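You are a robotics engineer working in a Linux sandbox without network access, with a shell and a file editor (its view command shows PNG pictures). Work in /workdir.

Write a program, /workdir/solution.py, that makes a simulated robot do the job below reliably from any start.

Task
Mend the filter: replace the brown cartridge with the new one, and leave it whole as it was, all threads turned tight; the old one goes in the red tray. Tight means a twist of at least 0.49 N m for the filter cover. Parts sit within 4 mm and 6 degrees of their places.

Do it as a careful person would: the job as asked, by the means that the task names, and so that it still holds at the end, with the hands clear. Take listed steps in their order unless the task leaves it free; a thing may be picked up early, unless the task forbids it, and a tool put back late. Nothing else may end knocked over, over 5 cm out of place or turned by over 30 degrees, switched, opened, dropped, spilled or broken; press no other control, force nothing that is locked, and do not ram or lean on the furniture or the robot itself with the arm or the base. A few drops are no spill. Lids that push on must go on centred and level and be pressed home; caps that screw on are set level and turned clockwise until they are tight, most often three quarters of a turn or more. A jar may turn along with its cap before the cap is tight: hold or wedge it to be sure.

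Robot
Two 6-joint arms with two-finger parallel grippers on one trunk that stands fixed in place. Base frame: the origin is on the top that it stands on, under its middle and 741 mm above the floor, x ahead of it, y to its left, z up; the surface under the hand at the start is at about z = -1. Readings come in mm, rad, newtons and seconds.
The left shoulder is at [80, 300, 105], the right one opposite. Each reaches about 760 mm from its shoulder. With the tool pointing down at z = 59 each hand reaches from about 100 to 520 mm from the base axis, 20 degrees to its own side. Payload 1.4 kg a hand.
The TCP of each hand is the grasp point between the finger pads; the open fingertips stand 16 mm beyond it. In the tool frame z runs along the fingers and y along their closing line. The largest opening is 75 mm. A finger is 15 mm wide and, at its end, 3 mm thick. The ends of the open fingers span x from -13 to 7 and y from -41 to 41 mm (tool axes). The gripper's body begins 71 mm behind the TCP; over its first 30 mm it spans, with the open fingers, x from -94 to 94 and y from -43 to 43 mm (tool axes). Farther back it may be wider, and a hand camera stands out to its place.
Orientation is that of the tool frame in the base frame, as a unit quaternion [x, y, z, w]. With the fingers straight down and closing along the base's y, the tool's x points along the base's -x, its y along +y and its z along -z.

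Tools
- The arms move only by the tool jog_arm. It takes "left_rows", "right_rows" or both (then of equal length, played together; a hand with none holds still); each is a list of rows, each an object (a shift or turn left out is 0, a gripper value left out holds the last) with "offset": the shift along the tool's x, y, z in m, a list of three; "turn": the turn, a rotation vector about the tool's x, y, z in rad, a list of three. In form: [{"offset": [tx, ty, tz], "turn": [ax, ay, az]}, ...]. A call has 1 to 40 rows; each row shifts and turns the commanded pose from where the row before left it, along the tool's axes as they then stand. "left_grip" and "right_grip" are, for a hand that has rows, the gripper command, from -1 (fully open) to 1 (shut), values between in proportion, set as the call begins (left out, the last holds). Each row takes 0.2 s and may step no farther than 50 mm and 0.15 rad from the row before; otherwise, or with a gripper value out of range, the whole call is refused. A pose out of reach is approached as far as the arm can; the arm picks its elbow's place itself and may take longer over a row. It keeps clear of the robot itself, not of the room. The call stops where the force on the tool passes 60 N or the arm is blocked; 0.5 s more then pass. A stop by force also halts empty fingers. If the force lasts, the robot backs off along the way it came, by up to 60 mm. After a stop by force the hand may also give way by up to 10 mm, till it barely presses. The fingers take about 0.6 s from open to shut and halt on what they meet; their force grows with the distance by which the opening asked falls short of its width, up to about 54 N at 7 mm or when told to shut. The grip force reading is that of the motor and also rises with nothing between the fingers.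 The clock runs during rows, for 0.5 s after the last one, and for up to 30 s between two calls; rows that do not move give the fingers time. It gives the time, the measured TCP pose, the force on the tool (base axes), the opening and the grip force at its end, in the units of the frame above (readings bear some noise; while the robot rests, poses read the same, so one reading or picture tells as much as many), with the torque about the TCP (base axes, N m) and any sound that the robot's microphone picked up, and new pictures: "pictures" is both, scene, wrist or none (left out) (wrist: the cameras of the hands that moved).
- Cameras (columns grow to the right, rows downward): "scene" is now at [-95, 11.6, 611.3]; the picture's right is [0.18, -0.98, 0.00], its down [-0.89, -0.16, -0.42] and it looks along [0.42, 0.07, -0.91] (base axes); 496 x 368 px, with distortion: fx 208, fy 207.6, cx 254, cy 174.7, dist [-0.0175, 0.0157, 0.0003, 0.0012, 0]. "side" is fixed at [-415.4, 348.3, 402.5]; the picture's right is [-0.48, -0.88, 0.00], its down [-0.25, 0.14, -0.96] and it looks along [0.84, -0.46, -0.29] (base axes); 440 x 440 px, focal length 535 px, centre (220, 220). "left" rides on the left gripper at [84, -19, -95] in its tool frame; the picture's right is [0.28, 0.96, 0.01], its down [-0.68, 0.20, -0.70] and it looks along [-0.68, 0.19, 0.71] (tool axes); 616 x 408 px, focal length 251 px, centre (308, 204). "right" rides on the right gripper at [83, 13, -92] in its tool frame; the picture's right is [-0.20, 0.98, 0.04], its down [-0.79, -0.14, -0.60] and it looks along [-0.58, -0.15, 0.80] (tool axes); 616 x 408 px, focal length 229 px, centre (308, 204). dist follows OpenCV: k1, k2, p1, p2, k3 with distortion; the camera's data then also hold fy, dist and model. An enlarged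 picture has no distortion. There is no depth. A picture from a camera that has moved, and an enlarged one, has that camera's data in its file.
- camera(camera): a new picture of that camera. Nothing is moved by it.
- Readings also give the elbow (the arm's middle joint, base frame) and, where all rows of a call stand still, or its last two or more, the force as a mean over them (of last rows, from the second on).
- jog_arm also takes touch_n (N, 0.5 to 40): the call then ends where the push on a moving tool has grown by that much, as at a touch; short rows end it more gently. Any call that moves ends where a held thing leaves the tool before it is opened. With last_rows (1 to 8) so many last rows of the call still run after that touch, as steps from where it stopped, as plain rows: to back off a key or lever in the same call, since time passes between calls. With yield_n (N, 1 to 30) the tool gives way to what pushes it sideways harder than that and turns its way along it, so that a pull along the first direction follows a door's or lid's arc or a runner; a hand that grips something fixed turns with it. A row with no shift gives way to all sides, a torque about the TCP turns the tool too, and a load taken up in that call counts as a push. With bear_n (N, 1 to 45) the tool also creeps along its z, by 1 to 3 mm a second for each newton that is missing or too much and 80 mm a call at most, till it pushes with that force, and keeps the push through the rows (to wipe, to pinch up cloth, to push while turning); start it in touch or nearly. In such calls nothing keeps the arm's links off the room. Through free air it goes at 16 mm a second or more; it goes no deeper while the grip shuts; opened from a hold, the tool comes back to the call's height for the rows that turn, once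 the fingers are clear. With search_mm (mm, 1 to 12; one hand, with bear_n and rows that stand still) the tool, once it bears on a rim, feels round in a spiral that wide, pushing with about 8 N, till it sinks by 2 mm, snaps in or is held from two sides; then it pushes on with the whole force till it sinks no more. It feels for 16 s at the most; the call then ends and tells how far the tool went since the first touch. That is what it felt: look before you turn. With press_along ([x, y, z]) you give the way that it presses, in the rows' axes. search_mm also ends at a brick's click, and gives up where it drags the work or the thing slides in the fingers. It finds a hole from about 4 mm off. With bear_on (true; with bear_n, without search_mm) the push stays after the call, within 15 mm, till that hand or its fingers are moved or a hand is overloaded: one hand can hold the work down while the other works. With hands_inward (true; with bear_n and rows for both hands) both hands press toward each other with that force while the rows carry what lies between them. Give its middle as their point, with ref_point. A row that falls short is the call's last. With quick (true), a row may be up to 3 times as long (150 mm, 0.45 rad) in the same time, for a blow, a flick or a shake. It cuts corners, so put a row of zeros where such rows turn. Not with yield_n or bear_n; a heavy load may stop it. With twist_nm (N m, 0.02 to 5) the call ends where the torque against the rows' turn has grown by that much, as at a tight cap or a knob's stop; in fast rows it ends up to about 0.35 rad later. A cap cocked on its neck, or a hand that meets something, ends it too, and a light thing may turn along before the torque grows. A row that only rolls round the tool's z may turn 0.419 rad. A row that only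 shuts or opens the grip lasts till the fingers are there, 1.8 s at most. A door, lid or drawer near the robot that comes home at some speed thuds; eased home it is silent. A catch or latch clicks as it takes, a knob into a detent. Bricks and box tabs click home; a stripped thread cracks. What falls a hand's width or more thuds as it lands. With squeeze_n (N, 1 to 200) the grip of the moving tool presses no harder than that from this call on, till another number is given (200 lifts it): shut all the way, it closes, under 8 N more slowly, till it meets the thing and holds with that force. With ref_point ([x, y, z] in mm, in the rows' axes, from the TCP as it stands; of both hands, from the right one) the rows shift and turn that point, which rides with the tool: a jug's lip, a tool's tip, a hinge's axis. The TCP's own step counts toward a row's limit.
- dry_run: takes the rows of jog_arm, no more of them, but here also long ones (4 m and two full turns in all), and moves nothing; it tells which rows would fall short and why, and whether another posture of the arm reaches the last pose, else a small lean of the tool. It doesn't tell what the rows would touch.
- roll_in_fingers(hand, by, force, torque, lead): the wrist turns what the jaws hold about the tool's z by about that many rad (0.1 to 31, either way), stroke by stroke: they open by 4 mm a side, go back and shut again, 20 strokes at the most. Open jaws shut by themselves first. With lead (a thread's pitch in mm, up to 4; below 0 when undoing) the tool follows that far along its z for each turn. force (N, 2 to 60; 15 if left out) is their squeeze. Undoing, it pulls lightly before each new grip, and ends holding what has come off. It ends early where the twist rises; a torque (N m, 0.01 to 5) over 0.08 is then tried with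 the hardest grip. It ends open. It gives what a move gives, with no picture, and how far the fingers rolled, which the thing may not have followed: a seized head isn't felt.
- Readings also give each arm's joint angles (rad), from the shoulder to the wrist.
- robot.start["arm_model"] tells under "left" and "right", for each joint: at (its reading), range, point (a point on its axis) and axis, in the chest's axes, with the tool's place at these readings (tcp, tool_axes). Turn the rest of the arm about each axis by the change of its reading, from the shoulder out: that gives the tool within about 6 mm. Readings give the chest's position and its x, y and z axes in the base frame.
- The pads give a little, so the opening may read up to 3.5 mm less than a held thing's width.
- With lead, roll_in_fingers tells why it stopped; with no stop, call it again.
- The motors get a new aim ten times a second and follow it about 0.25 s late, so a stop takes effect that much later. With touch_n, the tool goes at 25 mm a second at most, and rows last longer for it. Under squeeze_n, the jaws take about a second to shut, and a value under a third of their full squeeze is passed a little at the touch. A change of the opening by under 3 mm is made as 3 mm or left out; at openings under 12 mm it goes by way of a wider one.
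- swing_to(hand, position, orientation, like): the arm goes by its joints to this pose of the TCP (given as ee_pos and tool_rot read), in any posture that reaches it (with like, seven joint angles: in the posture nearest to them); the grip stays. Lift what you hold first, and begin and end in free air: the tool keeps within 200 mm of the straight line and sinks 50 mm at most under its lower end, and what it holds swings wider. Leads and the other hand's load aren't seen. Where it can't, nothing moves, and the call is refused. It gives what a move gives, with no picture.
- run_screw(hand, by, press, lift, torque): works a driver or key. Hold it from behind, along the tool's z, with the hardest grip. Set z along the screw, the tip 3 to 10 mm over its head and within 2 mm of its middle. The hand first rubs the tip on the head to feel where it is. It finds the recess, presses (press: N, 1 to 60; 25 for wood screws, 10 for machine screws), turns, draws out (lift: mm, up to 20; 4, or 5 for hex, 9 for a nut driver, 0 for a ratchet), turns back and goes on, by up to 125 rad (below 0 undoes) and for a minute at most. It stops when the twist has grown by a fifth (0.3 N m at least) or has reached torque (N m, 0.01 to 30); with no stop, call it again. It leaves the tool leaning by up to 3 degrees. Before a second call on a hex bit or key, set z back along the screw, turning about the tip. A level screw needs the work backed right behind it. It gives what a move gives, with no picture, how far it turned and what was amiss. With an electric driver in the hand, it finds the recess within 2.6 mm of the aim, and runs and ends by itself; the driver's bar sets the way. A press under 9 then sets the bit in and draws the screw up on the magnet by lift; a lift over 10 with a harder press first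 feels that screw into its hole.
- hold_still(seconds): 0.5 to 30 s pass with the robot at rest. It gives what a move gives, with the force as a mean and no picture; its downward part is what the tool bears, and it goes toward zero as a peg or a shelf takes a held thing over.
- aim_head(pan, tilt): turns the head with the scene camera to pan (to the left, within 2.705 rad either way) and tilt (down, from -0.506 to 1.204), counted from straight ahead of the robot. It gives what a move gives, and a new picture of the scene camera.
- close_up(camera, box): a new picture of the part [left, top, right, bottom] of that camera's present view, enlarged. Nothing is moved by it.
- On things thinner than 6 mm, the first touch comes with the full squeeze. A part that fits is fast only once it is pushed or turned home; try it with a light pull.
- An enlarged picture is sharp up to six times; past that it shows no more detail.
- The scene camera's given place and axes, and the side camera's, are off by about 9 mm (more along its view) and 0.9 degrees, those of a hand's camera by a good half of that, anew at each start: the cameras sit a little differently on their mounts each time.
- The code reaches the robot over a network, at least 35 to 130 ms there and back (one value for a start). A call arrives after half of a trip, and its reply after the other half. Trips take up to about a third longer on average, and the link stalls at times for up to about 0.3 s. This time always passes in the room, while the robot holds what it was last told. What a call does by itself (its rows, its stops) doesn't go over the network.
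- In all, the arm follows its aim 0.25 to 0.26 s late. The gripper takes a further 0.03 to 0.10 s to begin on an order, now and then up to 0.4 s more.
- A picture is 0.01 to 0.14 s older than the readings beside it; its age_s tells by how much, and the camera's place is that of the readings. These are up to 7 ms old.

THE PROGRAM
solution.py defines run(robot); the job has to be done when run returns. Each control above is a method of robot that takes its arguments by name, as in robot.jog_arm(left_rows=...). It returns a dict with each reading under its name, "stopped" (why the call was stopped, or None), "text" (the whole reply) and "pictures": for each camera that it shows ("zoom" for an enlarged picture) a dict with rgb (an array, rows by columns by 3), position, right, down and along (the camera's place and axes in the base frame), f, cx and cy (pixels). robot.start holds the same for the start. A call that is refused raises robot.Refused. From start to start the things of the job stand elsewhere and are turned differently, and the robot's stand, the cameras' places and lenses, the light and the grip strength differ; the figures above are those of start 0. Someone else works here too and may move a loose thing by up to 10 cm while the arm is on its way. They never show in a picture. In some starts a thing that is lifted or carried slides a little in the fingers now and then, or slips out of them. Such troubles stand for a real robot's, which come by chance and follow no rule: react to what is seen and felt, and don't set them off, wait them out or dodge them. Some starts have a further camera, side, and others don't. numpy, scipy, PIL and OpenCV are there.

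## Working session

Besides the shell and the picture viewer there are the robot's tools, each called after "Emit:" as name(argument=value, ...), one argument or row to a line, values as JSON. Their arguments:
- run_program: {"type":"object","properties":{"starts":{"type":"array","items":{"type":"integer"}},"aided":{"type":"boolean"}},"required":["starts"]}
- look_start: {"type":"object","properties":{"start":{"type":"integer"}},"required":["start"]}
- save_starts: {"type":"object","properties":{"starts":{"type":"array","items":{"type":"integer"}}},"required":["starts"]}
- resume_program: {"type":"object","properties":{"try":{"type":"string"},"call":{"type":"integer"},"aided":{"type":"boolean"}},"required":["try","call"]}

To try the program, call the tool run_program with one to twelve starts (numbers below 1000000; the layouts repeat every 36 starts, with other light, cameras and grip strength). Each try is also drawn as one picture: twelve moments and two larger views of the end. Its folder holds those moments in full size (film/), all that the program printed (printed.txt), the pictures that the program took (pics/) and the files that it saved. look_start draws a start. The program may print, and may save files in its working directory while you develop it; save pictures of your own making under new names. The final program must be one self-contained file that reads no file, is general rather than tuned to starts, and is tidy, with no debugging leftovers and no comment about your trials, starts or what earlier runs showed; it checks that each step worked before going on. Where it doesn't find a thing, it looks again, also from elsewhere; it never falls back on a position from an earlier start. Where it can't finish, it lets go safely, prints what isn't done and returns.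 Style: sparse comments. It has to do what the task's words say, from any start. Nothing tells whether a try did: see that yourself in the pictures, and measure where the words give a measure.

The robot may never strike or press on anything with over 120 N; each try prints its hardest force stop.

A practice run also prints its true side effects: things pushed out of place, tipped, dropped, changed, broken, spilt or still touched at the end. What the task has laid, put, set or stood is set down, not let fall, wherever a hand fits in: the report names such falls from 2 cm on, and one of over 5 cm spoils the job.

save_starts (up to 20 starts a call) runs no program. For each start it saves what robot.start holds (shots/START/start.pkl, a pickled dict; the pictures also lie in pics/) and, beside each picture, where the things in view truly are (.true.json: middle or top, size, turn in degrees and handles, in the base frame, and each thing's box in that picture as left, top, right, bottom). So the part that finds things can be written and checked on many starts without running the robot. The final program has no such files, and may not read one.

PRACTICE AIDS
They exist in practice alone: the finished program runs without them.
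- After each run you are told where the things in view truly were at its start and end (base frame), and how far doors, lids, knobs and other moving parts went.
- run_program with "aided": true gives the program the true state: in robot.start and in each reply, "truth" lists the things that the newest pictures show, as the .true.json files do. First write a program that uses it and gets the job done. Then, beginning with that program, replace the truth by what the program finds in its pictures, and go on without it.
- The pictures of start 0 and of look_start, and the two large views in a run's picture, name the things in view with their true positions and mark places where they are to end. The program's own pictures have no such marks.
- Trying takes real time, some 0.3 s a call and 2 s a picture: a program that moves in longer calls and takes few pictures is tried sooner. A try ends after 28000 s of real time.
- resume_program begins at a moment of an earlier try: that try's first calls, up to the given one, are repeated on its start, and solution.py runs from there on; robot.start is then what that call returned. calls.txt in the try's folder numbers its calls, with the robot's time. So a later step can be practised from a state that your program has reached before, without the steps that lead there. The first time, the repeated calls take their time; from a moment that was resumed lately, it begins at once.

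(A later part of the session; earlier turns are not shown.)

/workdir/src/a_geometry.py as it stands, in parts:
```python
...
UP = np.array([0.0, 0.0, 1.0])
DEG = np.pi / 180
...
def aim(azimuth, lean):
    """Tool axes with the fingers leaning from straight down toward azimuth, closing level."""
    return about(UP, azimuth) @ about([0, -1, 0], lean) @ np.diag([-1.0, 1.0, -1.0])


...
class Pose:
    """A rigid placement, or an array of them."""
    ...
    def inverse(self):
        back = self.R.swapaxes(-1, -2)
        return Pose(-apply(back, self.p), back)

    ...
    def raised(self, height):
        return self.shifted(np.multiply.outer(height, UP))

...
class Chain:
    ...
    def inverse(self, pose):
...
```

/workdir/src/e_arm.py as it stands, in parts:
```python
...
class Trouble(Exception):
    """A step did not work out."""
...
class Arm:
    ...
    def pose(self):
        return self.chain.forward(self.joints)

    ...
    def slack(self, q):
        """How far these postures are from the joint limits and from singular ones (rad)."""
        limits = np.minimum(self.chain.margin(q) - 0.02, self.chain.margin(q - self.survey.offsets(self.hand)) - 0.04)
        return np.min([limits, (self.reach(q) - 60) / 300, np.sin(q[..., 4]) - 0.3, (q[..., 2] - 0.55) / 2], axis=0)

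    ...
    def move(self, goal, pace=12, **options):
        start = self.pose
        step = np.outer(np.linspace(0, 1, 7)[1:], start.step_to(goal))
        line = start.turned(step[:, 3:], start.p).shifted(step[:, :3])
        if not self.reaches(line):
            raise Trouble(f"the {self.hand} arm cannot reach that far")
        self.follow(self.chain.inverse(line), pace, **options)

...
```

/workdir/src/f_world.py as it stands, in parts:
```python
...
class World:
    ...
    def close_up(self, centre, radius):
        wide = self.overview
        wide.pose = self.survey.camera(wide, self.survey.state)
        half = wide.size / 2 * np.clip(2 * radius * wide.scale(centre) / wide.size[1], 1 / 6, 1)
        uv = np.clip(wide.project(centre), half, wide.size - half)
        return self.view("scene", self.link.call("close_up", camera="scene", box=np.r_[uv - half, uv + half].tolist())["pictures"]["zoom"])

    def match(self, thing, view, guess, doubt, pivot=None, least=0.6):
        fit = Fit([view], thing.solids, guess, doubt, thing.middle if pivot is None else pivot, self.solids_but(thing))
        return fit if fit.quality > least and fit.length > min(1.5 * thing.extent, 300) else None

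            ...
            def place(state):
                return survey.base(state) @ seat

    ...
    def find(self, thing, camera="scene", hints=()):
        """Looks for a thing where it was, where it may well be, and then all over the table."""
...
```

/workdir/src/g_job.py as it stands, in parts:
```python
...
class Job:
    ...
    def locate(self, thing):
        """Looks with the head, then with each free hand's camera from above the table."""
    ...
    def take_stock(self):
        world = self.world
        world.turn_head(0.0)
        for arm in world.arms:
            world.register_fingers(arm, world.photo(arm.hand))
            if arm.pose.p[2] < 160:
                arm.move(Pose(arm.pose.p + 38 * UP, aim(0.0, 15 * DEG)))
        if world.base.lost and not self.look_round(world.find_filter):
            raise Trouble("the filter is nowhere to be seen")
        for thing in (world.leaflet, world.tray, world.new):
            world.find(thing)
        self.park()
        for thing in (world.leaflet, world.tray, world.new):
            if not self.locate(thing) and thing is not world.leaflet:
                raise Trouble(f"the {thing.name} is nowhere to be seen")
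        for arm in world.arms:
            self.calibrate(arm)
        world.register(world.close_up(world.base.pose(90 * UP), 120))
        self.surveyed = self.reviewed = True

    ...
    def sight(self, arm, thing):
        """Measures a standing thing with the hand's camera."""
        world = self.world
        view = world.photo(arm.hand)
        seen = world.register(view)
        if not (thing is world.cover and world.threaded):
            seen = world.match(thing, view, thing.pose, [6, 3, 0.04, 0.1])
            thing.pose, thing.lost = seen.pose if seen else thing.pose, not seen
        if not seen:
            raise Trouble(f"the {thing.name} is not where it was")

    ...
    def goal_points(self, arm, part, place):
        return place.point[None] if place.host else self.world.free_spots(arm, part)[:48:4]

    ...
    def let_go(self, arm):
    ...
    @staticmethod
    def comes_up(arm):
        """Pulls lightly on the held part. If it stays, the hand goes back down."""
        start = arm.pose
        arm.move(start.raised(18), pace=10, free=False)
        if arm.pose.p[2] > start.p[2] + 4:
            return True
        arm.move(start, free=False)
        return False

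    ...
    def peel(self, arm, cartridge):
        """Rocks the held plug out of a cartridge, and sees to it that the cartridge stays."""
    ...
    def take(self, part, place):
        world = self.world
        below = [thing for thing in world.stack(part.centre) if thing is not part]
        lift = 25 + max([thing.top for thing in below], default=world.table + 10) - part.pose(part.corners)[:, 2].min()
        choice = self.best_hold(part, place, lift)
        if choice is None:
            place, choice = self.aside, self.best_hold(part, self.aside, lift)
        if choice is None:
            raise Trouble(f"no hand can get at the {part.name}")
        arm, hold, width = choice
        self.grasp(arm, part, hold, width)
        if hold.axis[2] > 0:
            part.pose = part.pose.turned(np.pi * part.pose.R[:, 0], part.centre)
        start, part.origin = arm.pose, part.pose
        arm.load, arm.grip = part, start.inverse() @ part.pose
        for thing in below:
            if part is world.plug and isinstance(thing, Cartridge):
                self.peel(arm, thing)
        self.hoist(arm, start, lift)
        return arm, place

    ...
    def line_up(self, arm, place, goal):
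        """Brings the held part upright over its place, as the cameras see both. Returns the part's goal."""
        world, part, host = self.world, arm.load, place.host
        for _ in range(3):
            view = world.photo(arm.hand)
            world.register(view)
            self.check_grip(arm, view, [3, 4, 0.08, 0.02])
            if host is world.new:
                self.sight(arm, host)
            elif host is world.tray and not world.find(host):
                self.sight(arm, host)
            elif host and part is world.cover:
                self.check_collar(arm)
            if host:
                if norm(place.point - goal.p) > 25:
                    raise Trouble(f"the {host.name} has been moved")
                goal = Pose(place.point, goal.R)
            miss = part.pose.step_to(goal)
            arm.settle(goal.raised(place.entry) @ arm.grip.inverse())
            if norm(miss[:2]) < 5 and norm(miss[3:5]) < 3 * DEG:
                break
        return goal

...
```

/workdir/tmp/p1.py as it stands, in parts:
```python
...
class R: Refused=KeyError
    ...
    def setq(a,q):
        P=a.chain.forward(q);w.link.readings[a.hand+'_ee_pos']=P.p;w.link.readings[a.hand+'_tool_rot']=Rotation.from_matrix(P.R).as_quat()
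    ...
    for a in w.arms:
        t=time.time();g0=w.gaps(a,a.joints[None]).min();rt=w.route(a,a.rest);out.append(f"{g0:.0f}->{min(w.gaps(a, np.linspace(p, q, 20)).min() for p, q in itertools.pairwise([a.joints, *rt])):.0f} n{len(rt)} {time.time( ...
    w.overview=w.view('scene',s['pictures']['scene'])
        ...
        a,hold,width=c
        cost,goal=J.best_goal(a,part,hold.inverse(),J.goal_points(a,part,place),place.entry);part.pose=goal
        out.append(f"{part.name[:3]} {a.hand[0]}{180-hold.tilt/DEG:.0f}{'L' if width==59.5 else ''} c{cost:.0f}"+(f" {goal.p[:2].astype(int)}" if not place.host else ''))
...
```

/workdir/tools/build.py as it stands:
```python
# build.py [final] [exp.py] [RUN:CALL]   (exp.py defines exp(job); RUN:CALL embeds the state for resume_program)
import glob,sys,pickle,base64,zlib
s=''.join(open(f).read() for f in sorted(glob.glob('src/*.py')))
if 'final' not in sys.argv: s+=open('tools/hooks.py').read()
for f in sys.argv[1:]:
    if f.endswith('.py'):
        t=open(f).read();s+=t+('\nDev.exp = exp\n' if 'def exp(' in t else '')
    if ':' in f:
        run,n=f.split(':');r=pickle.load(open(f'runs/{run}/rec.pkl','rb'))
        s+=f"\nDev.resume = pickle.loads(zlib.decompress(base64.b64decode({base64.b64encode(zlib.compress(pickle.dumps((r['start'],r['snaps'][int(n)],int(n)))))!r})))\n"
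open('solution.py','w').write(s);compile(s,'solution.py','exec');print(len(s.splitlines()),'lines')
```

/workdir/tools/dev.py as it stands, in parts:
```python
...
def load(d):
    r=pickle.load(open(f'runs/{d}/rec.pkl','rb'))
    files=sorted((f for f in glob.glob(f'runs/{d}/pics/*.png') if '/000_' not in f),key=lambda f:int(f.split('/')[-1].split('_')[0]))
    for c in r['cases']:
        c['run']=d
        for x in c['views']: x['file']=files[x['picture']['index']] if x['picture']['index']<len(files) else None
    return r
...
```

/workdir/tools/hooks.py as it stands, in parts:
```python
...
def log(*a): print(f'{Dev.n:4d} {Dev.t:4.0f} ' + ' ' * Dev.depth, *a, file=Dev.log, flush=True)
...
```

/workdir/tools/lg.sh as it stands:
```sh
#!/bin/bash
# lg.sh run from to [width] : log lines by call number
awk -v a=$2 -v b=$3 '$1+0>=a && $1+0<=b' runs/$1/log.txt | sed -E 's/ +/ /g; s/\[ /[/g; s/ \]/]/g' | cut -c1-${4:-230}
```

```bash
cd /workdir && cat > tools/ed.py <<'E'
def sub(f,a,b):
    import glob
    f=f if '/' in f else glob.glob(f'src/{f}_*.py')[0]
    s=open(f).read();assert s.count(a)==1,(f,a,s.count(a));open(f,'w').write(s.replace(a,b))
E
python3 - <<'E'
exec(open('tools/ed.py').read())
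sub('g','''        for thing in (world.leaflet, world.tray, world.new):
            if not self.locate(thing) and''','''        for thing in (world.leaflet, world.tray, world.new):
            thing.pose = None
            if not self.locate(thing) and''')
sub('g','''    def comes_up(arm):
        """Pulls lightly on the held part. If it stays, the hand goes back down."""
        start = arm.pose
        arm.move(start.raised(18), pace=10, free=False)
        if arm.pose.p[2] > start.p[2] + 4:''','''    def comes_up(arm, pull=18):
        """Pulls on the held part. If it stays, the hand goes back down."""
        start = arm.pose
        arm.move(start.raised(pull), pace=10, free=False)
        if arm.pose.p[2] > start.p[2] + pull / 4:''')
sub('g','''        for thing in below:
            if part is world.plug and isinstance(thing, Cartridge):
                self.peel(arm, thing)
        self.hoist''','''        cartridges = [thing for thing in below if isinstance(thing, Cartridge)]
        if part is world.plug and cartridges:
            self.peel(arm, cartridges[0])
        elif world.base in below and not self.comes_up(arm, 18 if part is world.cover else 45):
            world.threaded = self.cocked = part is world.cover
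            self.let_go(arm)
            raise Trouble(f"the {part.name} does not come up")
        self.hoist''')
sub('g','''            if host is world.new:
                self.sight(arm, host)
            elif host is world.tray and not world.find(host):
                self.sight(arm, host)
''','''            if host in (world.new, world.tray):
                self.sight(arm, host)
''')
sub('g','''            thing.pose, thing.lost = seen.pose''','''            if not seen and thing is world.tray:
                seen = world.match(thing, world.close_up(thing.centre, 150), thing.pose, [6, 1, 0.01, 0.1])
            thing.pose, thing.lost = seen.pose''')
s=open('tmp/p1.py').read()
s=s.replace("J.goal_points(a,part,place),place.entry)","place,J.goal_points(a,part,place))").replace("t=time.time();g0=","P=Pose(a.pose.p+38*UP,aim(0.0,15*DEG));out.append(f'{a.slack(a.joints):.2f} {a.slack(a.chain.inverse(P)):.2f}');setq(a,a.chain.inverse(P));t=time.time();g0=").replace("(40,20)","(40,32,24)")
open('tmp/p1.py','w').write(s)
E
python3 tmp/p1.py | cut -c1-330
```

```text
0 0.06 0.23 | 31->31 n1 0.3s | 0.08 0.21 | 37->37 n1 0.0s | --v | vvv | l55/50 | r90/50 | l90/50 | r90/50 | 0.5s | cov r55 c0 [ 330 -400] | gui r35 c12 [ 350 -220] | old r55 c1 | new r45 c0 | gui r35 c0 | cov r50 c1 0.9s
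1 0.16 0.33 | 38->38 n1 0.0s | 0.08 0.27 | 68->68 n1 0.0s | vvv | vvv | l99/55 | r90/55 | l90/50 | r90/55 | 0.5s | cov l60 c1 [430 300] | gui r35 c12 [ 310 -120] | old l35 c7 | new r45 c0 | gui r35 c0 | cov l45 c2 0.8s
2 0.08 0.25 | 72->72 n1 0.0s | 0.18 0.24 | 40->40 n1 0.0s | vvv | vvv | l87/50 | r90/50 | l90/50 | r90/50 | 0.5s | cov r60 c0 [ 330 -380] | gui l35 c12 [170  40] | old l45 c0 | new r45 c0 | gui r35 c0 | cov r50 c1 0.9s
3 0.11 0.29 | 72->72 n1 0.0s | 0.18 0.27 | 31->31 n1 0.0s | vvv | vvv | l94/50 | r90/50 | l90/50 | r90/50 | 0.5s | cov l55 c0 [330 400] | gui r35 c20 [150  20] | old r45 c0 | new r35 c0 | gui l35 c0 | cov l50 c1 1.0s
4 0.11 0.28 | 48->48 n1 0.0s | 0.08 0.26 | 51->51 n1 0.0s | vvv | vvv | l93/50 | r90/50 | l90/50 | r90/50 | 0.5s | cov l60 c0 [370 300] | gui r35 c12 [170 -40] | old r45 c0 | new r45 c0 | gui r35 c0 | cov l55 c1 0.9s
5 0.12 0.30 | 51->51 n1 0.0s | 0.08 0.27 | 70->70 n1 0.0s | vvv | vvv | l89/50 | r90/55 | l90/50 | r90/55 | 0.5s | cov l55 c0 [450 300] | gui r35 c16 [ 330 -320] | old l35 c3 | new l45 c0 | gui r35 c0 | cov l50 c1 0.9s
6 0.10 0.28 | 72->72 n1 0.0s | 0.08 0.26 | 29->29 n1 0.0s | vvv | vvv | l89/55 | r90/50 | l90/55 | r90/50 | 0.4s | cov l65 c0 [370 340] | gui r35 c12 [170   0] | old r45 c0 | new r45 c0 | gui r35 c0 | cov l60 c0 0.8s
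7 0.16 0.33 | 54->54 n1 0.0s | 0.08 0.26 | 69->69 n1 0.0s | vvv | vvv | l90/50 | r90/50 | l90/50 | r90/50 | 0.5s | cov r55 c0 [ 350 -280] | gui l35 c12 [350 340] | old r45 c0 | new l45 c0 | gui l35 c0 | cov r50 c1 0.9s
8 0.13 0.30 | 75->75 n1 0.0s | 0.08 0.27 | 72->72 n1 0.0s | vvv | vvv | l91/50 | r90/50 | l90/50 | r90/50 | 0.5s | cov l55 c0 [330 400] | gui r35 c12 [ 330 -180] | old l45 c0 | new l45 c0 | gui r35 c0 | cov l50 c1 0.8s
9 0.12 0.30 | 56->56 n1 0.0s | 0.08 0.27 | 23->23 n1 0.0s | vvv | vvv | l77/55 | r90/50 | l90/55 | r90/50 | 0.4s | cov r55 c0 [ 330 -360] | gui r35 c12 [170 -40] | old l45 c1 | new r45 c0 | gui r35 c0 | cov r50 c1 0.8s
10 0.11 0.29 | 72->72 n1 0.0s | 0.08 0.26 | 55->55 n1 0.0s | vvv | vvv | l95/50 | r90/50 | l90/50 | r90/50 | 0.5s | cov r55 c0 [ 310 -400] | gui l35 c12 [170  40] | old l45 c0 | new l45 c0 | gui r35 c0 | cov r50 c1 0.8s
11 0.13 0.30 | 66->66 n1 0.0s | 0.09 0.27 | 29->29 n1 0.0s | vvv | vvv | l65/65 | r90/50 | l90/65 | r90/50 | 0.3s | cov r65 c4 [ 370 -360] | gui r35 c15 [ 190 -100] | old r45 c0 | new r35 c0 | gui r35 c0 | cov r50 c1 0.7s
12 0.10 0.28 | 58->58 n1 0.0s | 0.09 0.26 | 26->26 n1 0.0s | vvv | vvv | l97/50 | r90/50 | l90/50 | r90/50 | 0.5s | cov l60 c0 [370 340] | gui r35 c17 [150 -60] | old r45 c1 | new r45 c0 | gui l35 c0 | cov l50 c1 0.9s
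13 0.14 0.32 | 55->55 n1 0.0s | 0.08 0.27 | 70->70 n1 0.0s | vvv | vvv | l91/50 | r90/50 | l90/50 | r90/50 | 0.5s | cov r55 c0 [ 350 -280] | gui l35 c19 [150  40] | old l35 c6 | new r45 c0 | gui l35 c0 | cov r50 c1 1.1s
15 0.08 0.26 | 74->74 n1 0.0s | 0.13 0.31 | 24->24 n1 0.5s | vvv | -vv | l93/50 | r90/50 | l90/50 | r90/50 | 0.5s | cov l60 c0 [350 280] | gui l25 c16 [150 -60] | old l45 c1 | new l55 c0 | gui r35 c0 | cov l55 c1 1.0s
16 0.12 0.30 | 66->66 n1 0.0s | 0.08 0.27 | 66->66 n1 0.0s | vvv | vvv | l97/50 | r90/50 | l90/50 | r90/50 | 0.5s | cov l60 c0 [350 320] | gui r35 c13 [ 350 -320] | old l45 c0 | new l45 c0 | gui r35 c0 | cov l55 c1 1.0s
17 0.12 0.29 | 72->72 n1 0.0s | 0.08 0.27 | 72->72 n1 0.0s | vvv | vvv | l98/55 | r90/55 | l90/50 | r90/55 | 0.5s | cov l60 c6 [170  20] | gui r35 c12 [ 350 -240] | old l45 c0 | new r45 c0 | gui r35 c0 | cov l50 c1 0.9s
18 0.10 0.29 | 31->31 n1 0.3s | 0.08 0.27 | 66->66 n1 0.0s | vvv | vvv | l101/55 | r90/55 | l90/50 | r90/55 | 0.5s | cov r65 c0 [ 370 -260] | gui l35 c13 [190  60] | old l45 c6 | new r45 c0 | gui r35 c0 | cov r55 c1 0.9s
19 0.09 0.26 | 70->70 n1 0.0s | 0.18 0.26 | 37->37 n1 0.0s | vvv | vvv | r29/50 | l90/55 | l90/55L | l90/55 | 0.4s | cov l50L c1 [290 400] | gui l35 c15 [150  80] | old l45 c0 | new l45 c0 | gui r35 c0 | cov l50L c1 0.8s
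```

```bash
cd /workdir && python3 tools/build.py
```

```text
1822 lines
```

Emit:
run_program(
  starts=[0,37,38,39,42,45,47,48,49,51,53,55],
  aided=true,
)

```text
start 0: the program ran to its end; ended at 891 s after 537 calls; force stops 0; side effects: none; picture: runs/017_start0/film.png
truly, at the start (base frame, mm): cartridge middle [473.0, -272.0, 61.0], turned -99.0 degrees; yellow guide plug middle [306.0, -27.0, 147.0], turned -58.0 degrees; filter cover middle [306.0, -27.0, 110.0], turned -58.0 degrees; brown cartridge middle [306.0, -27.0, 81.0], turned -58.0 degrees; scrap top [215.0, 205.0, 3.0], turned -73.0 degrees; red tray middle [215.0, 205.0, 16.0], turned -73.0 degrees; leaflet middle [542.0, -39.0, 132.0], turned -64.0 degrees
truly, at the end (base frame, mm): cartridge middle [307.0, -26.0, 81.0], turned -55.0 degrees; yellow guide plug middle [306.0, -25.0, 148.0], turned -1.0 degrees; filter cover middle [306.0, -27.0, 110.0], turned -45.0 degrees; brown cartridge middle [215.0, 206.0, 65.0], turned -14.0 degrees; scrap top [215.0, 205.0, 3.0], turned -73.0 degrees; red tray middle [215.0, 205.0, 16.0], turned -73.0 degrees; leaflet middle [542.0, -39.0, 132.0], turned -64.0 degrees
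Mishap: the guide plug is not where it was.
The filter is mended.

start 37: the program ran to its end; ended at 1066 s after 654 calls; force stops 0; side effects: none; picture: runs/017_start37/film.png
truly, at the start (base frame, mm): cartridge middle [175.0, -46.0, 60.0], turned -39.0 degrees; yellow guide plug middle [334.0, 109.0, 146.0], turned -88.0 degrees; filter cover middle [334.0, 109.0, 109.0], turned -88.0 degrees; brown cartridge middle [334.0, 109.0, 80.0], turned -88.0 degrees; scrap top [252.0, 315.0, 1.0], turned -109.0 degrees; red tray middle [252.0, 315.0, 15.0], turned -109.0 degrees; leaflet middle [628.0, 240.0, 130.0], turned -90.0 degrees
truly, at the end (base frame, mm): cartridge middle [335.0, 109.0, 80.0], turned -40.0 degrees; yellow guide plug middle [336.0, 110.0, 146.0], turned -73.0 degrees; filter cover middle [334.0, 109.0, 109.0], turned -29.0 degrees; brown cartridge middle [253.0, 314.0, 64.0], turned -28.0 degrees; scrap top [252.0, 315.0, 1.0], turned -109.0 degrees; red tray middle [252.0, 315.0, 15.0], turned -109.0 degrees; leaflet middle [628.0, 240.0, 130.0], turned -90.0 degrees
Mishap: the left arm fell short: held up.
Mishap: the left arm fell short: held up.
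Mishap: the left arm fell short: held up.
The filter is mended.

start 38: the simulator could not run this start; take another

start 39: the program ran to its end; ended at 937 s after 521 calls; force stops 0; side effects: none; picture: runs/017_start39/film.png
truly, at the start (base frame, mm): cartridge middle [253.0, -282.0, 55.0], turned -140.0 degrees; yellow guide plug middle [285.0, -56.0, 141.0], turned -99.0 degrees; filter cover middle [285.0, -56.0, 104.0], turned -99.0 degrees; brown cartridge middle [285.0, -56.0, 75.0], turned -99.0 degrees; scrap top [287.0, 156.0, -3.0], turned -66.0 degrees; red tray middle [287.0, 156.0, 10.0], turned -66.0 degrees; leaflet middle [498.0, -104.0, 125.0], turned -103.0 degrees
truly, at the end (base frame, mm): cartridge middle [286.0, -55.0, 75.0], turned -65.0 degrees; yellow guide plug middle [285.0, -56.0, 143.0], turned -61.0 degrees; filter cover middle [285.0, -56.0, 104.0], turned -45.0 degrees; brown cartridge middle [287.0, 159.0, 59.0], turned -91.0 degrees; scrap top [287.0, 156.0, -3.0], turned -66.0 degrees; red tray middle [287.0, 156.0, 10.0], turned -66.0 degrees; leaflet middle [498.0, -104.0, 125.0], turned -103.0 degrees
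The filter is mended.

start 42: the program ran to its end; ended at 898 s after 519 calls; force stops 0; side effects: none; picture: runs/017_start42/film.png
truly, at the start (base frame, mm): cartridge middle [360.0, -263.0, 56.0], turned 161.0 degrees; yellow guide plug middle [311.0, -122.0, 142.0], turned -101.0 degrees; filter cover middle [311.0, -122.0, 105.0], turned -101.0 degrees; brown cartridge middle [311.0, -122.0, 76.0], turned -101.0 degrees; scrap top [341.0, 101.0, -3.0], turned -130.0 degrees; leaflet middle [589.0, -201.0, 126.0], turned -105.0 degrees; red tray middle [341.0, 101.0, 11.0], turned -130.0 degrees
truly, at the end (base frame, mm): cartridge middle [313.0, -121.0, 76.0], turned 176.0 degrees; yellow guide plug middle [313.0, -122.0, 143.0], turned -108.0 degrees; filter cover middle [311.0, -122.0, 105.0], turned -62.0 degrees; brown cartridge middle [343.0, 104.0, 60.0], turned -78.0 degrees; scrap top [341.0, 101.0, -3.0], turned -130.0 degrees; red tray middle [341.0, 101.0, 11.0], turned -130.0 degrees; leaflet middle [589.0, -201.0, 126.0], turned -105.0 degrees
The filter is mended.

start 45: the program ran to its end; ended at 929 s after 546 calls; force stops 0; side effects: none; picture: runs/017_start45/film.png
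truly, at the start (base frame, mm): cartridge middle [380.0, -217.0, 59.0], turned -157.0 degrees; yellow guide plug middle [369.0, -95.0, 145.0], turned -86.0 degrees; filter cover middle [369.0, -95.0, 107.0], turned -86.0 degrees; brown cartridge middle [369.0, -95.0, 79.0], turned -86.0 degrees; scrap top [289.0, 185.0, 0.0], turned -71.0 degrees; red tray middle [289.0, 185.0, 14.0], turned -71.0 degrees; leaflet middle [550.0, -60.0, 129.0], turned -85.0 degrees
truly, at the end (base frame, mm): cartridge middle [370.0, -94.0, 79.0], turned -142.0 degrees; yellow guide plug middle [369.0, -95.0, 146.0], turned -94.0 degrees; filter cover middle [369.0, -95.0, 107.0], turned -47.0 degrees; brown cartridge middle [295.0, 182.0, 63.0], turned -48.0 degrees; scrap top [290.0, 185.0, 0.0], turned -71.0 degrees; red tray middle [290.0, 185.0, 14.0], turned -71.0 degrees; leaflet middle [550.0, -60.0, 129.0], turned -85.0 degrees
Mishap: the cover is not where it was.
The filter is mended.

start 47: the program ran to its end; ended at 10 s after 7 calls; force stops 0; side effects: none; picture: runs/017_start47/film.png
truly, at the start (base frame, mm): cartridge middle [238.0, -348.0, 62.0], turned 139.0 degrees; yellow guide plug middle [383.0, -165.0, 148.0], turned -81.0 degrees; filter cover middle [383.0, -165.0, 111.0], turned -81.0 degrees; brown cartridge middle [383.0, -165.0, 82.0], turned -81.0 degrees; scrap top [213.0, 103.0, 3.0], turned -73.0 degrees; leaflet middle [556.0, -89.0, 132.0], turned -83.0 degrees; red tray middle [213.0, 103.0, 17.0], turned -73.0 degrees
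truly, at the end (base frame, mm): cartridge middle [238.0, -348.0, 62.0], turned 139.0 degrees; yellow guide plug middle [383.0, -165.0, 148.0], turned -81.0 degrees; filter cover middle [383.0, -165.0, 111.0], turned -81.0 degrees; brown cartridge middle [383.0, -165.0, 82.0], turned -81.0 degrees; scrap top [213.0, 103.0, 3.0], turned -73.0 degrees; leaflet middle [556.0, -89.0, 132.0], turned -83.0 degrees; red tray middle [213.0, 103.0, 17.0], turned -73.0 degrees
CRASH

start 48: the program ran to its end; ended at 914 s after 535 calls; force stops 0; side effects: none; picture: runs/017_start48/film.png
truly, at the start (base frame, mm): cartridge middle [371.0, -235.0, 59.0], turned 154.0 degrees; yellow guide plug middle [324.0, -34.0, 144.0], turned -100.0 degrees; filter cover middle [324.0, -34.0, 107.0], turned -100.0 degrees; brown cartridge middle [324.0, -34.0, 78.0], turned -100.0 degrees; scrap top [227.0, 180.0, 0.0], turned -59.0 degrees; leaflet middle [556.0, -132.0, 128.0], turned -99.0 degrees; red tray middle [227.0, 180.0, 13.0], turned -59.0 degrees
truly, at the end (base frame, mm): cartridge middle [326.0, -34.0, 78.0], turned -176.0 degrees; yellow guide plug middle [325.0, -34.0, 147.0], turned -2.0 degrees; filter cover middle [324.0, -34.0, 107.0], turned -45.0 degrees; brown cartridge middle [232.0, 182.0, 62.0], turned -62.0 degrees; scrap top [228.0, 180.0, 0.0], turned -59.0 degrees; red tray middle [228.0, 180.0, 13.0], turned -59.0 degrees; leaflet middle [556.0, -132.0, 128.0], turned -99.0 degrees
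The filter is mended.

start 49: the program ran to its end; ended at 938 s after 567 calls; force stops 0; side effects: none; picture: runs/017_start49/film.png
truly, at the start (base frame, mm): cartridge middle [226.0, -68.0, 57.0], turned -49.0 degrees; yellow guide plug middle [322.0, -57.0, 143.0], turned -96.0 degrees; filter cover middle [322.0, -57.0, 106.0], turned -96.0 degrees; brown cartridge middle [322.0, -57.0, 77.0], turned -96.0 degrees; scrap top [244.0, 232.0, -1.0], turned -122.0 degrees; red tray middle [244.0, 232.0, 12.0], turned -122.0 degrees; leaflet middle [614.0, -85.0, 127.0], turned -100.0 degrees
truly, at the end (base frame, mm): cartridge middle [322.0, -55.0, 77.0], turned -48.0 degrees; yellow guide plug middle [321.0, -56.0, 144.0], turned -88.0 degrees; filter cover middle [322.0, -57.0, 106.0], turned -43.0 degrees; brown cartridge middle [247.0, 230.0, 61.0], turned -60.0 degrees; scrap top [244.0, 232.0, -1.0], turned -122.0 degrees; red tray middle [244.0, 232.0, 12.0], turned -122.0 degrees; leaflet middle [614.0, -85.0, 127.0], turned -100.0 degrees
The filter is mended.

start 51: the program ran to its end; ended at 999 s after 555 calls; force stops 0; side effects: none; picture: runs/017_start51/film.png
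truly, at the start (base frame, mm): cartridge middle [128.0, -215.0, 54.0], turned 88.0 degrees; yellow guide plug middle [318.0, -78.0, 140.0], turned -100.0 degrees; filter cover middle [318.0, -78.0, 102.0], turned -100.0 degrees; brown cartridge middle [318.0, -78.0, 74.0], turned -100.0 degrees; scrap top [233.0, 104.0, -5.0], turned -121.0 degrees; red tray middle [233.0, 104.0, 9.0], turned -121.0 degrees; leaflet middle [571.0, -43.0, 124.0], turned -92.0 degrees
truly, at the end (base frame, mm): cartridge middle [319.0, -78.0, 74.0], turned 148.0 degrees; yellow guide plug middle [318.0, -79.0, 143.0], turned -106.0 degrees; filter cover middle [318.0, -78.0, 102.0], turned -47.0 degrees; brown cartridge middle [231.0, 101.0, 58.0], turned -76.0 degrees; red tray middle [233.0, 104.0, 9.0], turned -121.0 degrees; leaflet middle [571.0, -43.0, 124.0], turned -92.0 degrees
The filter is mended.

start 53: the program ran to its end; ended at 476 s after 345 calls; force stops 0; side effects: none; picture: runs/017_start53/film.png
truly, at the start (base frame, mm): cartridge middle [321.0, -106.0, 55.0], turned 44.0 degrees; yellow guide plug middle [370.0, 84.0, 141.0], turned -90.0 degrees; filter cover middle [370.0, 84.0, 104.0], turned -90.0 degrees; brown cartridge middle [370.0, 84.0, 75.0], turned -90.0 degrees; scrap top [331.0, 338.0, -3.0], turned -89.0 degrees; red tray middle [331.0, 338.0, 10.0], turned -89.0 degrees; leaflet middle [595.0, 165.0, 125.0], turned -91.0 degrees
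truly, at the end (base frame, mm): cartridge middle [321.0, -106.0, 55.0], turned 44.0 degrees; yellow guide plug middle [338.0, -310.0, 6.0], turned -151.0 degrees; filter cover middle [161.0, 39.0, 74.0], turned 121.0 degrees; brown cartridge middle [383.0, -209.0, 20.0], turned -42.0 degrees; scrap top [331.0, 338.0, -3.0], turned -89.0 degrees; red tray middle [331.0, 338.0, 10.0], turned -89.0 degrees; leaflet middle [595.0, 165.0, 125.0], turned -91.0 degrees
Mishap: the right arm fell short: held up.
Mishap: the old cartridge is not where it was.
Mishap: no hand can get at the old cartridge.
Mishap: no hand can get at the old cartridge.
Mishap: no hand can get at the old cartridge.
Mishap: no hand can get at the old cartridge.
Mishap: no hand can get at the old cartridge.
Not done: the old cartridge is not in the red tray; the new cartridge is not in the filter; the guide plug is not on the new cartridge; the cover is not screwed on tight.

start 55: the program ran to its end; ended at 958 s after 565 calls; force stops 0; side effects: none; picture: runs/017_start55/film.png
truly, at the start (base frame, mm): cartridge middle [147.0, -194.0, 58.0], turned 176.0 degrees; yellow guide plug middle [251.0, -56.0, 144.0], turned -124.0 degrees; filter cover middle [251.0, -56.0, 107.0], turned -124.0 degrees; brown cartridge middle [251.0, -56.0, 78.0], turned -124.0 degrees; scrap top [358.0, 212.0, -1.0], turned -170.0 degrees; red tray middle [358.0, 212.0, 13.0], turned -170.0 degrees; leaflet middle [519.0, -129.0, 128.0], turned -121.0 degrees
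truly, at the end (base frame, mm): cartridge middle [251.0, -57.0, 78.0], turned -155.0 degrees; yellow guide plug middle [251.0, -56.0, 147.0], turned -146.0 degrees; filter cover middle [251.0, -56.0, 107.0], turned -49.0 degrees; brown cartridge middle [366.0, 209.0, 62.0], turned -72.0 degrees; scrap top [358.0, 212.0, -1.0], turned -170.0 degrees; red tray middle [358.0, 212.0, 13.0], turned -170.0 degrees; leaflet middle [519.0, -129.0, 128.0], turned -121.0 degrees
Mishap: the guide plug is not where it was.
The filter is mended.
```

```bash
cd /workdir
cat > tools/tr.sh <<'E'
#!/bin/bash
grep -B${2:-5} -A${4:-0} -m${3:-1} TROUBLE runs/$1/log.txt | sed -E 's/ +/ /g; s/\[ /[/g; s/ \]/]/g' | cut -c1-200
E
chmod +x tools/tr.sh; tail -n 14 runs/017_start47/log.txt | cut -c1-200; for s in 0 45 55; do echo == $s; tools/tr.sh 017_start$s 5; done; echo == 37; tools/tr.sh 017_start37 6 3; echo == 53; tools/tr.sh 017_start53 14 2
```

```text
    score = sum(outline.scores(shifts, 0.6 * step) for outline in outlines)
                ~~~~~~~~~~~~~~^^^^^^^^^^^^^^^^^^^^
  File "solution.py", line 376, in scores
    shown = view.shows(points)
  File "solution.py", line 225, in shows
    return self.inside(uv) & (self.depth(points) < self.sample(self.robot_depth, uv))
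                                                   ~~~~~~~~~~~^^^^^^^^^^^^^^^^^^^^^^
  File "solution.py", line 232, in sample
    return cv2.remap(image, places, None, cv2.INTER_LINEAR, borderMode=cv2.BORDER_REPLICATE).reshape(uv.shape[:-1] + image.shape[2:])
           ~~~~~~~~~^^^^^^^^^^^^^^^^^^^^^^^^^^^^^^^^^^^^^^^^^^^^^^^^^^^^^^^^^^^^^^^^^^^^^^^^
cv2.error: OpenCV(4.12.0) /io/opencv/modules/imgproc/src/imgwarp.cpp:1713: error: (-215:Assertion failed) dst.cols < SHRT_MAX && dst.rows < SHRT_MAX && src.cols < SHRT_MAX && src.rows < SHRT_MAX in fu


   7    8  END | cover T[383 -165 111] y-81 t0 | guide plug T[383 -165 148] y-81 t0 | old cartridge T[383 -165 82] y-81 t0 | new cartridge T[238 -348 62] y139 t0 | red tray T[213 103 17] y-73 t0 | lea
== 0
 325 518 match> filter right ok q0.66 L304 d[-3.3 -0.9 -5.0][-0.3 0.3 0.1] at[307.5 -31.0 15.7] y121 t0.5 
 325 518 match> guide plug right ok q0.92 L238 d[-1.5 -0.8 0.9][0.3 -0.4 0.0] at[359.2 -217.8 12.9] y90 t0.6 T[358 -212 12] y-89 t0 
 326 520 !! MOVED yellow guide plug [358 -212 12] -> [338 -276 12] tilt 0
 326 520 follow> r[356 -220 48] az14 ln35 e[0.6 -1.8 0.6]0.4 F[0 1 3] Tz-0.04 w50 
 327 520 match> filter right NO q0.45 L166 d[1.2 -2.1 -1.5][0.2 -0.1 0.3] at[311.7 -32.0 19.5] y121 t0.2 
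 327 520 TROUBLE the guide plug is not where it was
== 45
 532 918 follow> l[371 -91 182] az-74 ln53 e[0.7 0.0 0.2]6.0 F[-9 -1 -2] Tz1.7 w25 
 532 918 snug> True 
 534 921 fingers> l 57 -> 56.2 force 0.1 at[371.7 -92.5 184.4] 
 535 923 follow> l[361 -55 233] az-72 ln53 e[0.4 2.9 -3.7]0.4 F[-1 -1 -4] Tz0.09 w56 
 536 923 match> cover left NO q0.59 L212 d[0.2 -1.4 -1.0][-0.2 0.1 -2.7] at[374.8 -96.1 102.6] y112 t0.2 T[369 -95 107] y-47 t0 
 536 923 TROUBLE the cover is not where it was
== 55
 343 569 grasp right guide plug
 344 572 fingers> r 50 -> 49.9 force 0.1 at[300.9 -301.6 302.1] 
 345 578 follow> r[154 47 91] az90 ln35 e[0.7 0.3 0.7]0.3 F[2 -1 2] Tz0.09 w50 
 346 578 match> filter right ok q0.93 L174 d[3.6 4.3 0.1][-0.1 -0.4 -1.4] at[252.9 -52.1 17.3] y54 t0.4 
 346 578 match> guide plug right NO q0.49 L128 d[-1.4 1.3 1.5][0.4 -0.7 -0.0] at[150.0 77.9 9.1] y75 t0.7 T[155 76 9] y-101 t0 
 346 578 TROUBLE the guide plug is not where it was
== 37
 488 790 follow> l[297 300 302] az-0 ln55 e[-3.4 -0.2 2.5]0.7 F[0 2 2] Tz-0.03 w48 
 489 795 follow> r[298 -299 300] az0 ln55 e[-2.5 1.0 0.0]0.4 F[1 1 4] Tz-0.08 w48 
 489 795 grasp left cover
 490 798 follow> l[275 88 245] az7 ln48 e[-15.8 -6.4 -0.0]2.7 F[-0 4 -4] Tz-0.08 w48 
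 491 798 match> filter left NO q0.30 L18 d[-0.3 -0.0 -0.3][-0.0 0.0 0.0] at[331.4 101.7 19.4] y90 t0.0 
 491 798 match> cover left ok q0.88 L422 d[0.0 0.1 0.7][-0.0 0.1 0.8] at[331.8 101.7 113.9] y-169 t0.1 T[334 109 113] y11 t0 
 492 801 TROUBLE the left arm fell short: held up
--
 529 866 follow> l[293 300 297] az-1 ln53 e[-7.0 -0.1 -3.2]2.2 F[2 2 4] Tz-0.09 w48 
 530 871 follow> r[299 -298 302] az0 ln55 e[-1.1 1.5 1.8]0.5 F[2 1 4] Tz-0.13 w48 
 530 871 grasp left cover
 531 874 follow> l[274 86 243] az6 ln48 e[-16.7 -9.5 0.1]2.8 F[0 4 -2] Tz-0.07 w48 
 532 874 match> filter left NO q0.37 L22 d[-0.4 -0.3 -0.5][-0.0 0.0 0.0] at[331.4 101.3 19.1] y90 t0.1 
 532 874 match> cover left ok q0.87 L420 d[0.1 -0.2 0.3][-0.1 0.1 0.8] at[331.9 101.4 111.4] y9 t0.1 T[334 109 111] y-170 t0 
 533 877 TROUBLE the left arm fell short: held up
--
 544 886 match> old cartridge scene ok q0.85 L408 d[-0.1 0.0 0.1][-0.0 0.0 0.0] at[256.3 309.5 63.2] y151 t0.5 T[253 314 64] y-28 t0 
 545 886 screw_down 
 546 888 follow> l[292 300 297] az-1 ln53 e[-8.6 -0.5 -3.2]2.7 F[2 3 3] Tz-0.08 w48 
 546 888 grasp left cover
 547 892 follow> l[270 87 236] az7 ln53 e[-17.3 -7.3 -3.3]2.8 F[0 4 -3] Tz-0.06 w48 
 548 892 match> cover left ok q0.89 L392 d[-0.1 0.1 0.7][0.1 0.1 -0.0] at[331.7 101.6 112.0] y9 t0.2 T[334 109 111] y-170 t0 
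 549 895 TROUBLE the left arm fell short: held up
== 53
 214 401 follow> r[380 77 158] az45 ln36 e[1.0 -0.5 -0.1]0.3 F[2 2 -2] Tz-0.05 w48 
 215 404 fingers> r 0 -> 16.6 force 27.1 at[379.6 76.5 157.6] 
 215 404 peel right old cartridge
 216 406 !! MOVED brown cartridge [370 84 75] -> [376 79 78] tilt 9
 216 406 follow> r[392 64 159] az56 ln36 e[8.8 -9.2 -2.8]3.0 F[6 6 3] Tz-0.02 w17 B[392 70 140] T[384 71 144] y-94 t10 
 217 408 !! MOVED brown cartridge [376 79 78] -> [372 81 90] tilt 8
 217 408 follow> r[390 66 170] az57 ln36 e[7.1 -7.1 -1.0]2.5 F[-5 -7 -5] Tz-0.03 w17 B[390 72 151] T[380 74 156] y-93 t10 
 218 410 !! MOVED brown cartridge [372 81 90] -> [368 79 95] tilt 2
 218 410 follow> r[378 73 177] az45 ln35 e[-1.8 -3.0 -2.6]0.7 F[-4 -7 -6] Tz0.02 w17 B[380 77 158] T[369 79 162] y-91 t1 
 220 410 peel> stayed/came 0.67 0.60 T[368 79 95] y-90 t2 
 221 412 !! MOVED brown cartridge [368 79 95] -> [368 81 110] tilt 2
 221 412 follow> r[378 75 192] az45 ln35 e[-1.6 -1.0 -0.8]0.8 F[-5 -9 -7] Tz0.03 w17 B[380 79 172] T[369 81 177] y-92 t1 
 221 412 put right
 222 419 !! MOVED brown cartridge [368 81 110] -> [421 -175 60] tilt 25
 222 419 TROUBLE the right arm fell short: held up
--
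 246 442 review 
 247 445 follow> r[301 -300 303] az-0 ln55 e[0.7 0.4 3.1]0.5 F[2 2 -4] Tz-0.11 w49 
 249 445 match> leaflet scene ok q0.99 L1372 d[0.3 0.0 0.0][-0.0 0.0 0.0] at[608.2 157.4 124.5] y-1 t0.2 T[595 165 125] y-91 t0 
 251 445 match> red tray scene ok q0.95 L632 d[0.1 0.0 -0.1][0.0 -0.0 0.0] at[345.2 333.0 8.6] y1 t0.6 T[331 338 10] y-89 t0 
 253 445 match> cover scene ok q0.92 L786 d[0.1 0.0 -0.2][0.0 0.0 -7.2] at[172.0 36.0 72.2] y-59 t0.1 T[161 39 74] y121 t0 
 255 445 match> new cartridge scene ok q0.99 L520 d[-0.0 0.0 0.0][-0.0 -0.0 -0.0] at[331.1 -111.1 53.6] y-0 t1.0 T[321 -106 55] y44 t0 
 257 445 match> guide plug scene ok q0.87 L232 d[11.8 4.5 0.2][0.2 -0.1 0.1] at[345.1 -316.0 5.1] y30 t1.0 T[338 -310 6] y-151 t0 
 258 445 carry old cartridge
 258 445 take old cartridge
 258 445 grasp left old cartridge
 259 447 fingers> l 75 -> 74.6 force 0.1 at[301.1 299.1 301.3] 
 260 450 follow> l[350 99 172] az-30 ln45 e[0.4 1.6 0.1]0.2 F[-0 2 3] Tz-0.1 w75 
 261 450 match> filter left ok q0.88 L274 d[-0.2 3.1 -1.0][0.4 0.2 0.3] at[381.6 81.8 12.5] y89 t0.4 
 261 450 match> old cartridge left NO q0.01 L4 d[0.5 1.0 0.0][-0.1 0.1 -0.0] at[381.3 79.8 74.8] y90 t0.1 T[383 -209 20] y-42 t90 
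 261 450 TROUBLE the old cartridge is not where it was
```

```bash
cd /workdir && python3 - <<'E'
exec(open('tools/dev.py').read())
r=load('017_start37')
for m in r['moves']:
    if m['hand']=='left' and (465<m['n']<500 or 528<m['n']<534): print(m['n'],'meas',(m['meas']/DEG).round(0),'cmd-meas',((m['cmd']-m['meas'])/DEG).round(1),'miss',(m['miss']/DEG).round(1),m['drag'].round(0).astype(int),m['free'])
for n in (490,492): print(r['calls'][n-1][1],r['calls'][n-1][2]['left_joint angles'],r['calls'][n-1][2]['left_ee_pos'],r['calls'][n-1][2]['stopped'],r['calls'][n-1][2]['time_s'],r['calls'][n-2][2]['time_s'])
print(r['snaps'][490]['left']['trim'][1]/DEG)
E
tools/lg.sh 017_start47 0 9 200 | head -20
```

```text
468 meas [ 13.  -7.  92.  73.  45. -61.] cmd-meas [-1.9  0.6 -1.4 -1.3 -0.3  0.6] miss [ 0.2  0.9  0.1  1.5  0.2 -1.8] [-1  1 -1  1 -1 -1] True
469 meas [ -3. -35. 100.  60.  89.  -3.] cmd-meas [-0.2 -1.6  2.8 -4.3  3.5  2.7] miss [-1.4  0.7 -2.1  1.8 -1.3 -1.6] [-1 -1  1 -1  1  1] True
470 meas [ -2. -35. 101.  59.  90.  -2.] cmd-meas [ 0.4 -1.5  2.4 -4.   2.8  2.3] miss [-0.8  0.2 -1.2  1.5 -0.6 -0.7] [ 1 -1  1 -1  1  1] True
488 meas [ -1. -35. 101.  59.  90.  -1.] cmd-meas [ 0.2 -1.5  2.7 -3.8  2.7  2.5] miss [-0.2  0.1 -1.1  1.3 -0.5 -0.5] [ 1 -1  1 -1  1  1] True
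490 meas [ 60.  -7.  89.  75. 134.  60.] cmd-meas [-2.3  1.4 -0.7 -2.4  3.9 -0. ] miss [ 2.4 -0.3 -0.7  2.5 -1.7  2.1] [ 1  1 -1  1  1  1] True
494 meas [ 62.  -5.  87.  81. 133.  61.] cmd-meas [-2.2  1.4 -0.9 -2.1  3.8  0. ] miss [ 1.8 -0.1 -0.2  2.2 -1.6  1.5] [ 1  1 -1  1  1  1] True
495 meas [ -3. -35. 101.  61.  88.  -3.] cmd-meas [ 0.2 -2.3  3.4 -5.6  2.1  1.6] miss [-1.4  0.8 -1.3  3.1 -2.3 -2.3] [-1 -1  1 -1 -1 -1] True
497 meas [ -2. -35. 101.  61.  89.  -3.] cmd-meas [ 0.6 -1.8  3.  -5.1  3.9  3. ] miss [-1.3  0.1 -0.6  2.6 -1.7 -1.9] [ 1 -1  1 -1  1  1] True
529 meas [ -2. -35. 101.  60.  89.  -2.] cmd-meas [ 1.  -1.8  3.  -5.   3.9  3.3] miss [-1.   0.1 -0.7  2.5 -1.7 -1.3] [ 1 -1  1 -1  1  1] True
531 meas [ 61.  -7.  91.  73. 134.  58.] cmd-meas [-2.5  1.3 -0.4 -2.8  3.5 -0.3] miss [ 3.   0.3 -1.3  2.9 -1.3  2.3] [ 1  1 -1  1  1  1] True
{'left_rows': 15} [1.056, -0.113, 0.0, 1.562, 1.304, 2.347, 1.047] [280.1, 93.0, 245.5] None 798.5 794.8
 0 0 take_stock 
 3 5 follow> l[399 291 149] az0 ln15 e[0.1 -0.6 -3.2]0.5 F[6 1 3] Tz-0.07 w75 
 5 8 follow> r[400 -290 156] az0 ln14 e[-0.1 1.7 -3.8]0.7 F[5 -0 3] Tz0.07 w75 
 7 8 Traceback (most recent call last):
 File "solution.py", line 1816, in run
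 else: _run(p)
 ~~~~^^^
 File "solution.py", line 1696, in run
 Job(robot).work()
 ~~~~~~~~~~~~~~~^^
 File "solution.py", line 1678, in work
 if not self.step():
 ~~~~~~~~~^^
 File "solution.py", line 1616, in step
 self.take_stock()
 ~~~~~~~~~~~~~~~^^
 File "solution.py", line 1757, in g
 try: r = f(*a, **k)
 ~^^^^^^^^^
 File "solution.py", line 1214, in take_stockTraceback (most recent call last):
  File "<stdin>", line 5, in <module>
KeyError: 'time_s'
```

```bash
cd /workdir && python3 - <<'E'
exec(open('tools/dev.py').read())
r=load('017_start37')
for m in r['moves']:
    if m['hand']=='left' and (430<m['n']<469): print(m['n'],'meas',(m['meas']/DEG).round(0),'c-m',((m['cmd']-m['meas'])/DEG).round(1),'miss',(m['miss']/DEG).round(1),m['free'])
for n in range(450,469): c=r['calls'][n-1];print(n,c[0],{k:x for k,x in c[1].items() if k not in('like','orientation')},c[2].get('left_ee_pos'),c[2].get('stopped'))
E
```

```text
432 meas [ 53.  -7. 100.  58. 132.  49.] c-m [-2.3  1.   0.4 -2.5 -0.3 -1.4] miss [ 2.   0.2 -0.1  1.3 -0.7  0.8] True
433 meas [ 52.  -8. 104.  53. 132.  48.] c-m [-2.1 -0.7  0.3 -1.9  1.9 -1. ] miss [ 1.3 -0.4  0.   0.2 -0.3  0. ] True
434 meas [ 52.  -8. 104.  53. 132.  48.] c-m [-2.   1.3 -0.1 -1.8  2.1 -0.9] miss [ 0.7 -0.2  0.1  0.1 -0.3 -0.1] True
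435 meas [ 51.  -8. 104.  53. 133.  48.] c-m [-2.   1.3 -0.9 -1.5  1.9  0.2] miss [ 0.3 -0.2  0.1 -0.3  0.  -0.1] True
437 meas [ 19.  -9. 106.  51.  48. -49.] c-m [-1.8  1.  -1.9  1.4 -0.2 -0.4] miss [ 0.1  0.3  0.1 -0.2 -0.4 -0.5] False
440 meas [ 13.  -7.  91.  71.  45. -58.] c-m [-1.5  0.6 -1.6  0.3 -0.5  0. ] miss [-0.1  0.6 -0.2  1.  -0.2 -0.9] True
441 meas [ -2. -35. 101.  58.  90.  -2.] c-m [-0.5 -1.   1.4 -2.3  2.6  1.8] miss [-1.   0.6 -1.1  0.6 -0.7 -0.9] True
442 meas [ -1. -35. 101.  59.  91.  -1.] c-m [ 0.1 -1.3  1.8 -2.7  2.2  1.6] miss [ 0.   0.5 -1.   0.6  0.  -0.3] True
457 meas [ 60.  -6.  88.  75. 135.  59.] c-m [-1.3  1.3 -0.9 -0.9  3.4  0.8] miss [ 1.4 -0.4 -0.8  1.7 -1.3  0.7] True
459 meas [ 52.  -7. 101.  58. 131.  51.] c-m [-2.2  1.8  0.1 -3.1  1.  -1.2] miss [ 1.1 -0.6  1.1  0.9 -1.5  0.7] True
460 meas [ 52.  -7. 104.  55. 133.  50.] c-m [-2.3  1.6  0.8 -3.7  2.9 -1.3] miss [ 0.8 -0.1 -0.   1.2 -0.7  0.5] True
461 meas [ 52.  -7. 104.  55. 133.  50.] c-m [-2.4  1.6  0.8 -3.7  2.8 -1.6] miss [ 0.8 -0.1 -0.   1.2 -0.6  0.5] True
462 meas [ 52.  -7. 104.  54. 133.  50.] c-m [-2.5  1.6  0.5 -3.1  2.5 -1.3] miss [ 0.8 -0.   0.2  0.6 -0.3  0. ] True
463 meas [ 52.  -7. 104.  54. 133.  50.] c-m [-2.3  1.6 -1.2 -3.1  2.3 -1.2] miss [ 0.7 -0.   0.2  0.6 -0.1 -0.1] True
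465 meas [ 19.  -9. 106.  52.  48. -51.] c-m [-1.8  1.1 -1.2  0.2  0.5 -0.6] miss [ 0.2  0.5 -0.2  0.1 -0.6 -0.7] False
468 meas [ 13.  -7.  92.  73.  45. -61.] c-m [-1.9  0.6 -1.4 -1.3 -0.3  0.6] miss [ 0.2  0.9  0.1  1.5  0.2 -1.8] True
450 jog_arm {'right_rows': 2} [301.2, 306.4, 302.2] None
451 jog_arm {'right_rows': 3} [301.2, 306.4, 302.2] None
452 jog_arm {'right_rows': 10, 'twist_nm': 0.6} [301.2, 306.4, 302.2] None
453 jog_arm {'right_rows': 1} [301.2, 306.4, 302.2] None
454 jog_arm {'right_rows': 3, 'squeeze_n': 200, 'right_grip': -0.2693333333333334} [301.2, 306.4, 302.2] None
455 jog_arm {'right_rows': 8} [301.2, 306.4, 302.2] None
456 jog_arm {'right_rows': 22} [301.2, 306.4, 302.2] None
457 jog_arm {'left_rows': 15} [285.6, 95.7, 250.8] None
458 camera {'camera': 'left'} None None
459 jog_arm {'left_rows': 8} [319.6, 104.2, 201.9] None
460 jog_arm {'left_rows': 4} [324.5, 106.3, 191.8] None
461 jog_arm {'left_rows': 2} [324.5, 106.3, 191.9] None
462 jog_arm {'left_rows': 2} [325.8, 105.7, 191.6] None
463 jog_arm {'left_rows': 2} [326.9, 106.9, 192.1] None
464 jog_arm {'left_rows': 3, 'squeeze_n': 200, 'left_grip': 1.0} [326.8, 107.2, 192.1] None
465 jog_arm {'left_rows': 28, 'twist_nm': 0.6} [335.5, 116.8, 189.1] None
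466 jog_arm {'left_rows': 1} [333.9, 114.4, 189.3] None
467 jog_arm {'left_rows': 3, 'squeeze_n': 200, 'left_grip': -0.2693333333333334} [328.5, 111.1, 188.9] None
468 jog_arm {'left_rows': 9} [320.9, 145.7, 236.1] None
```

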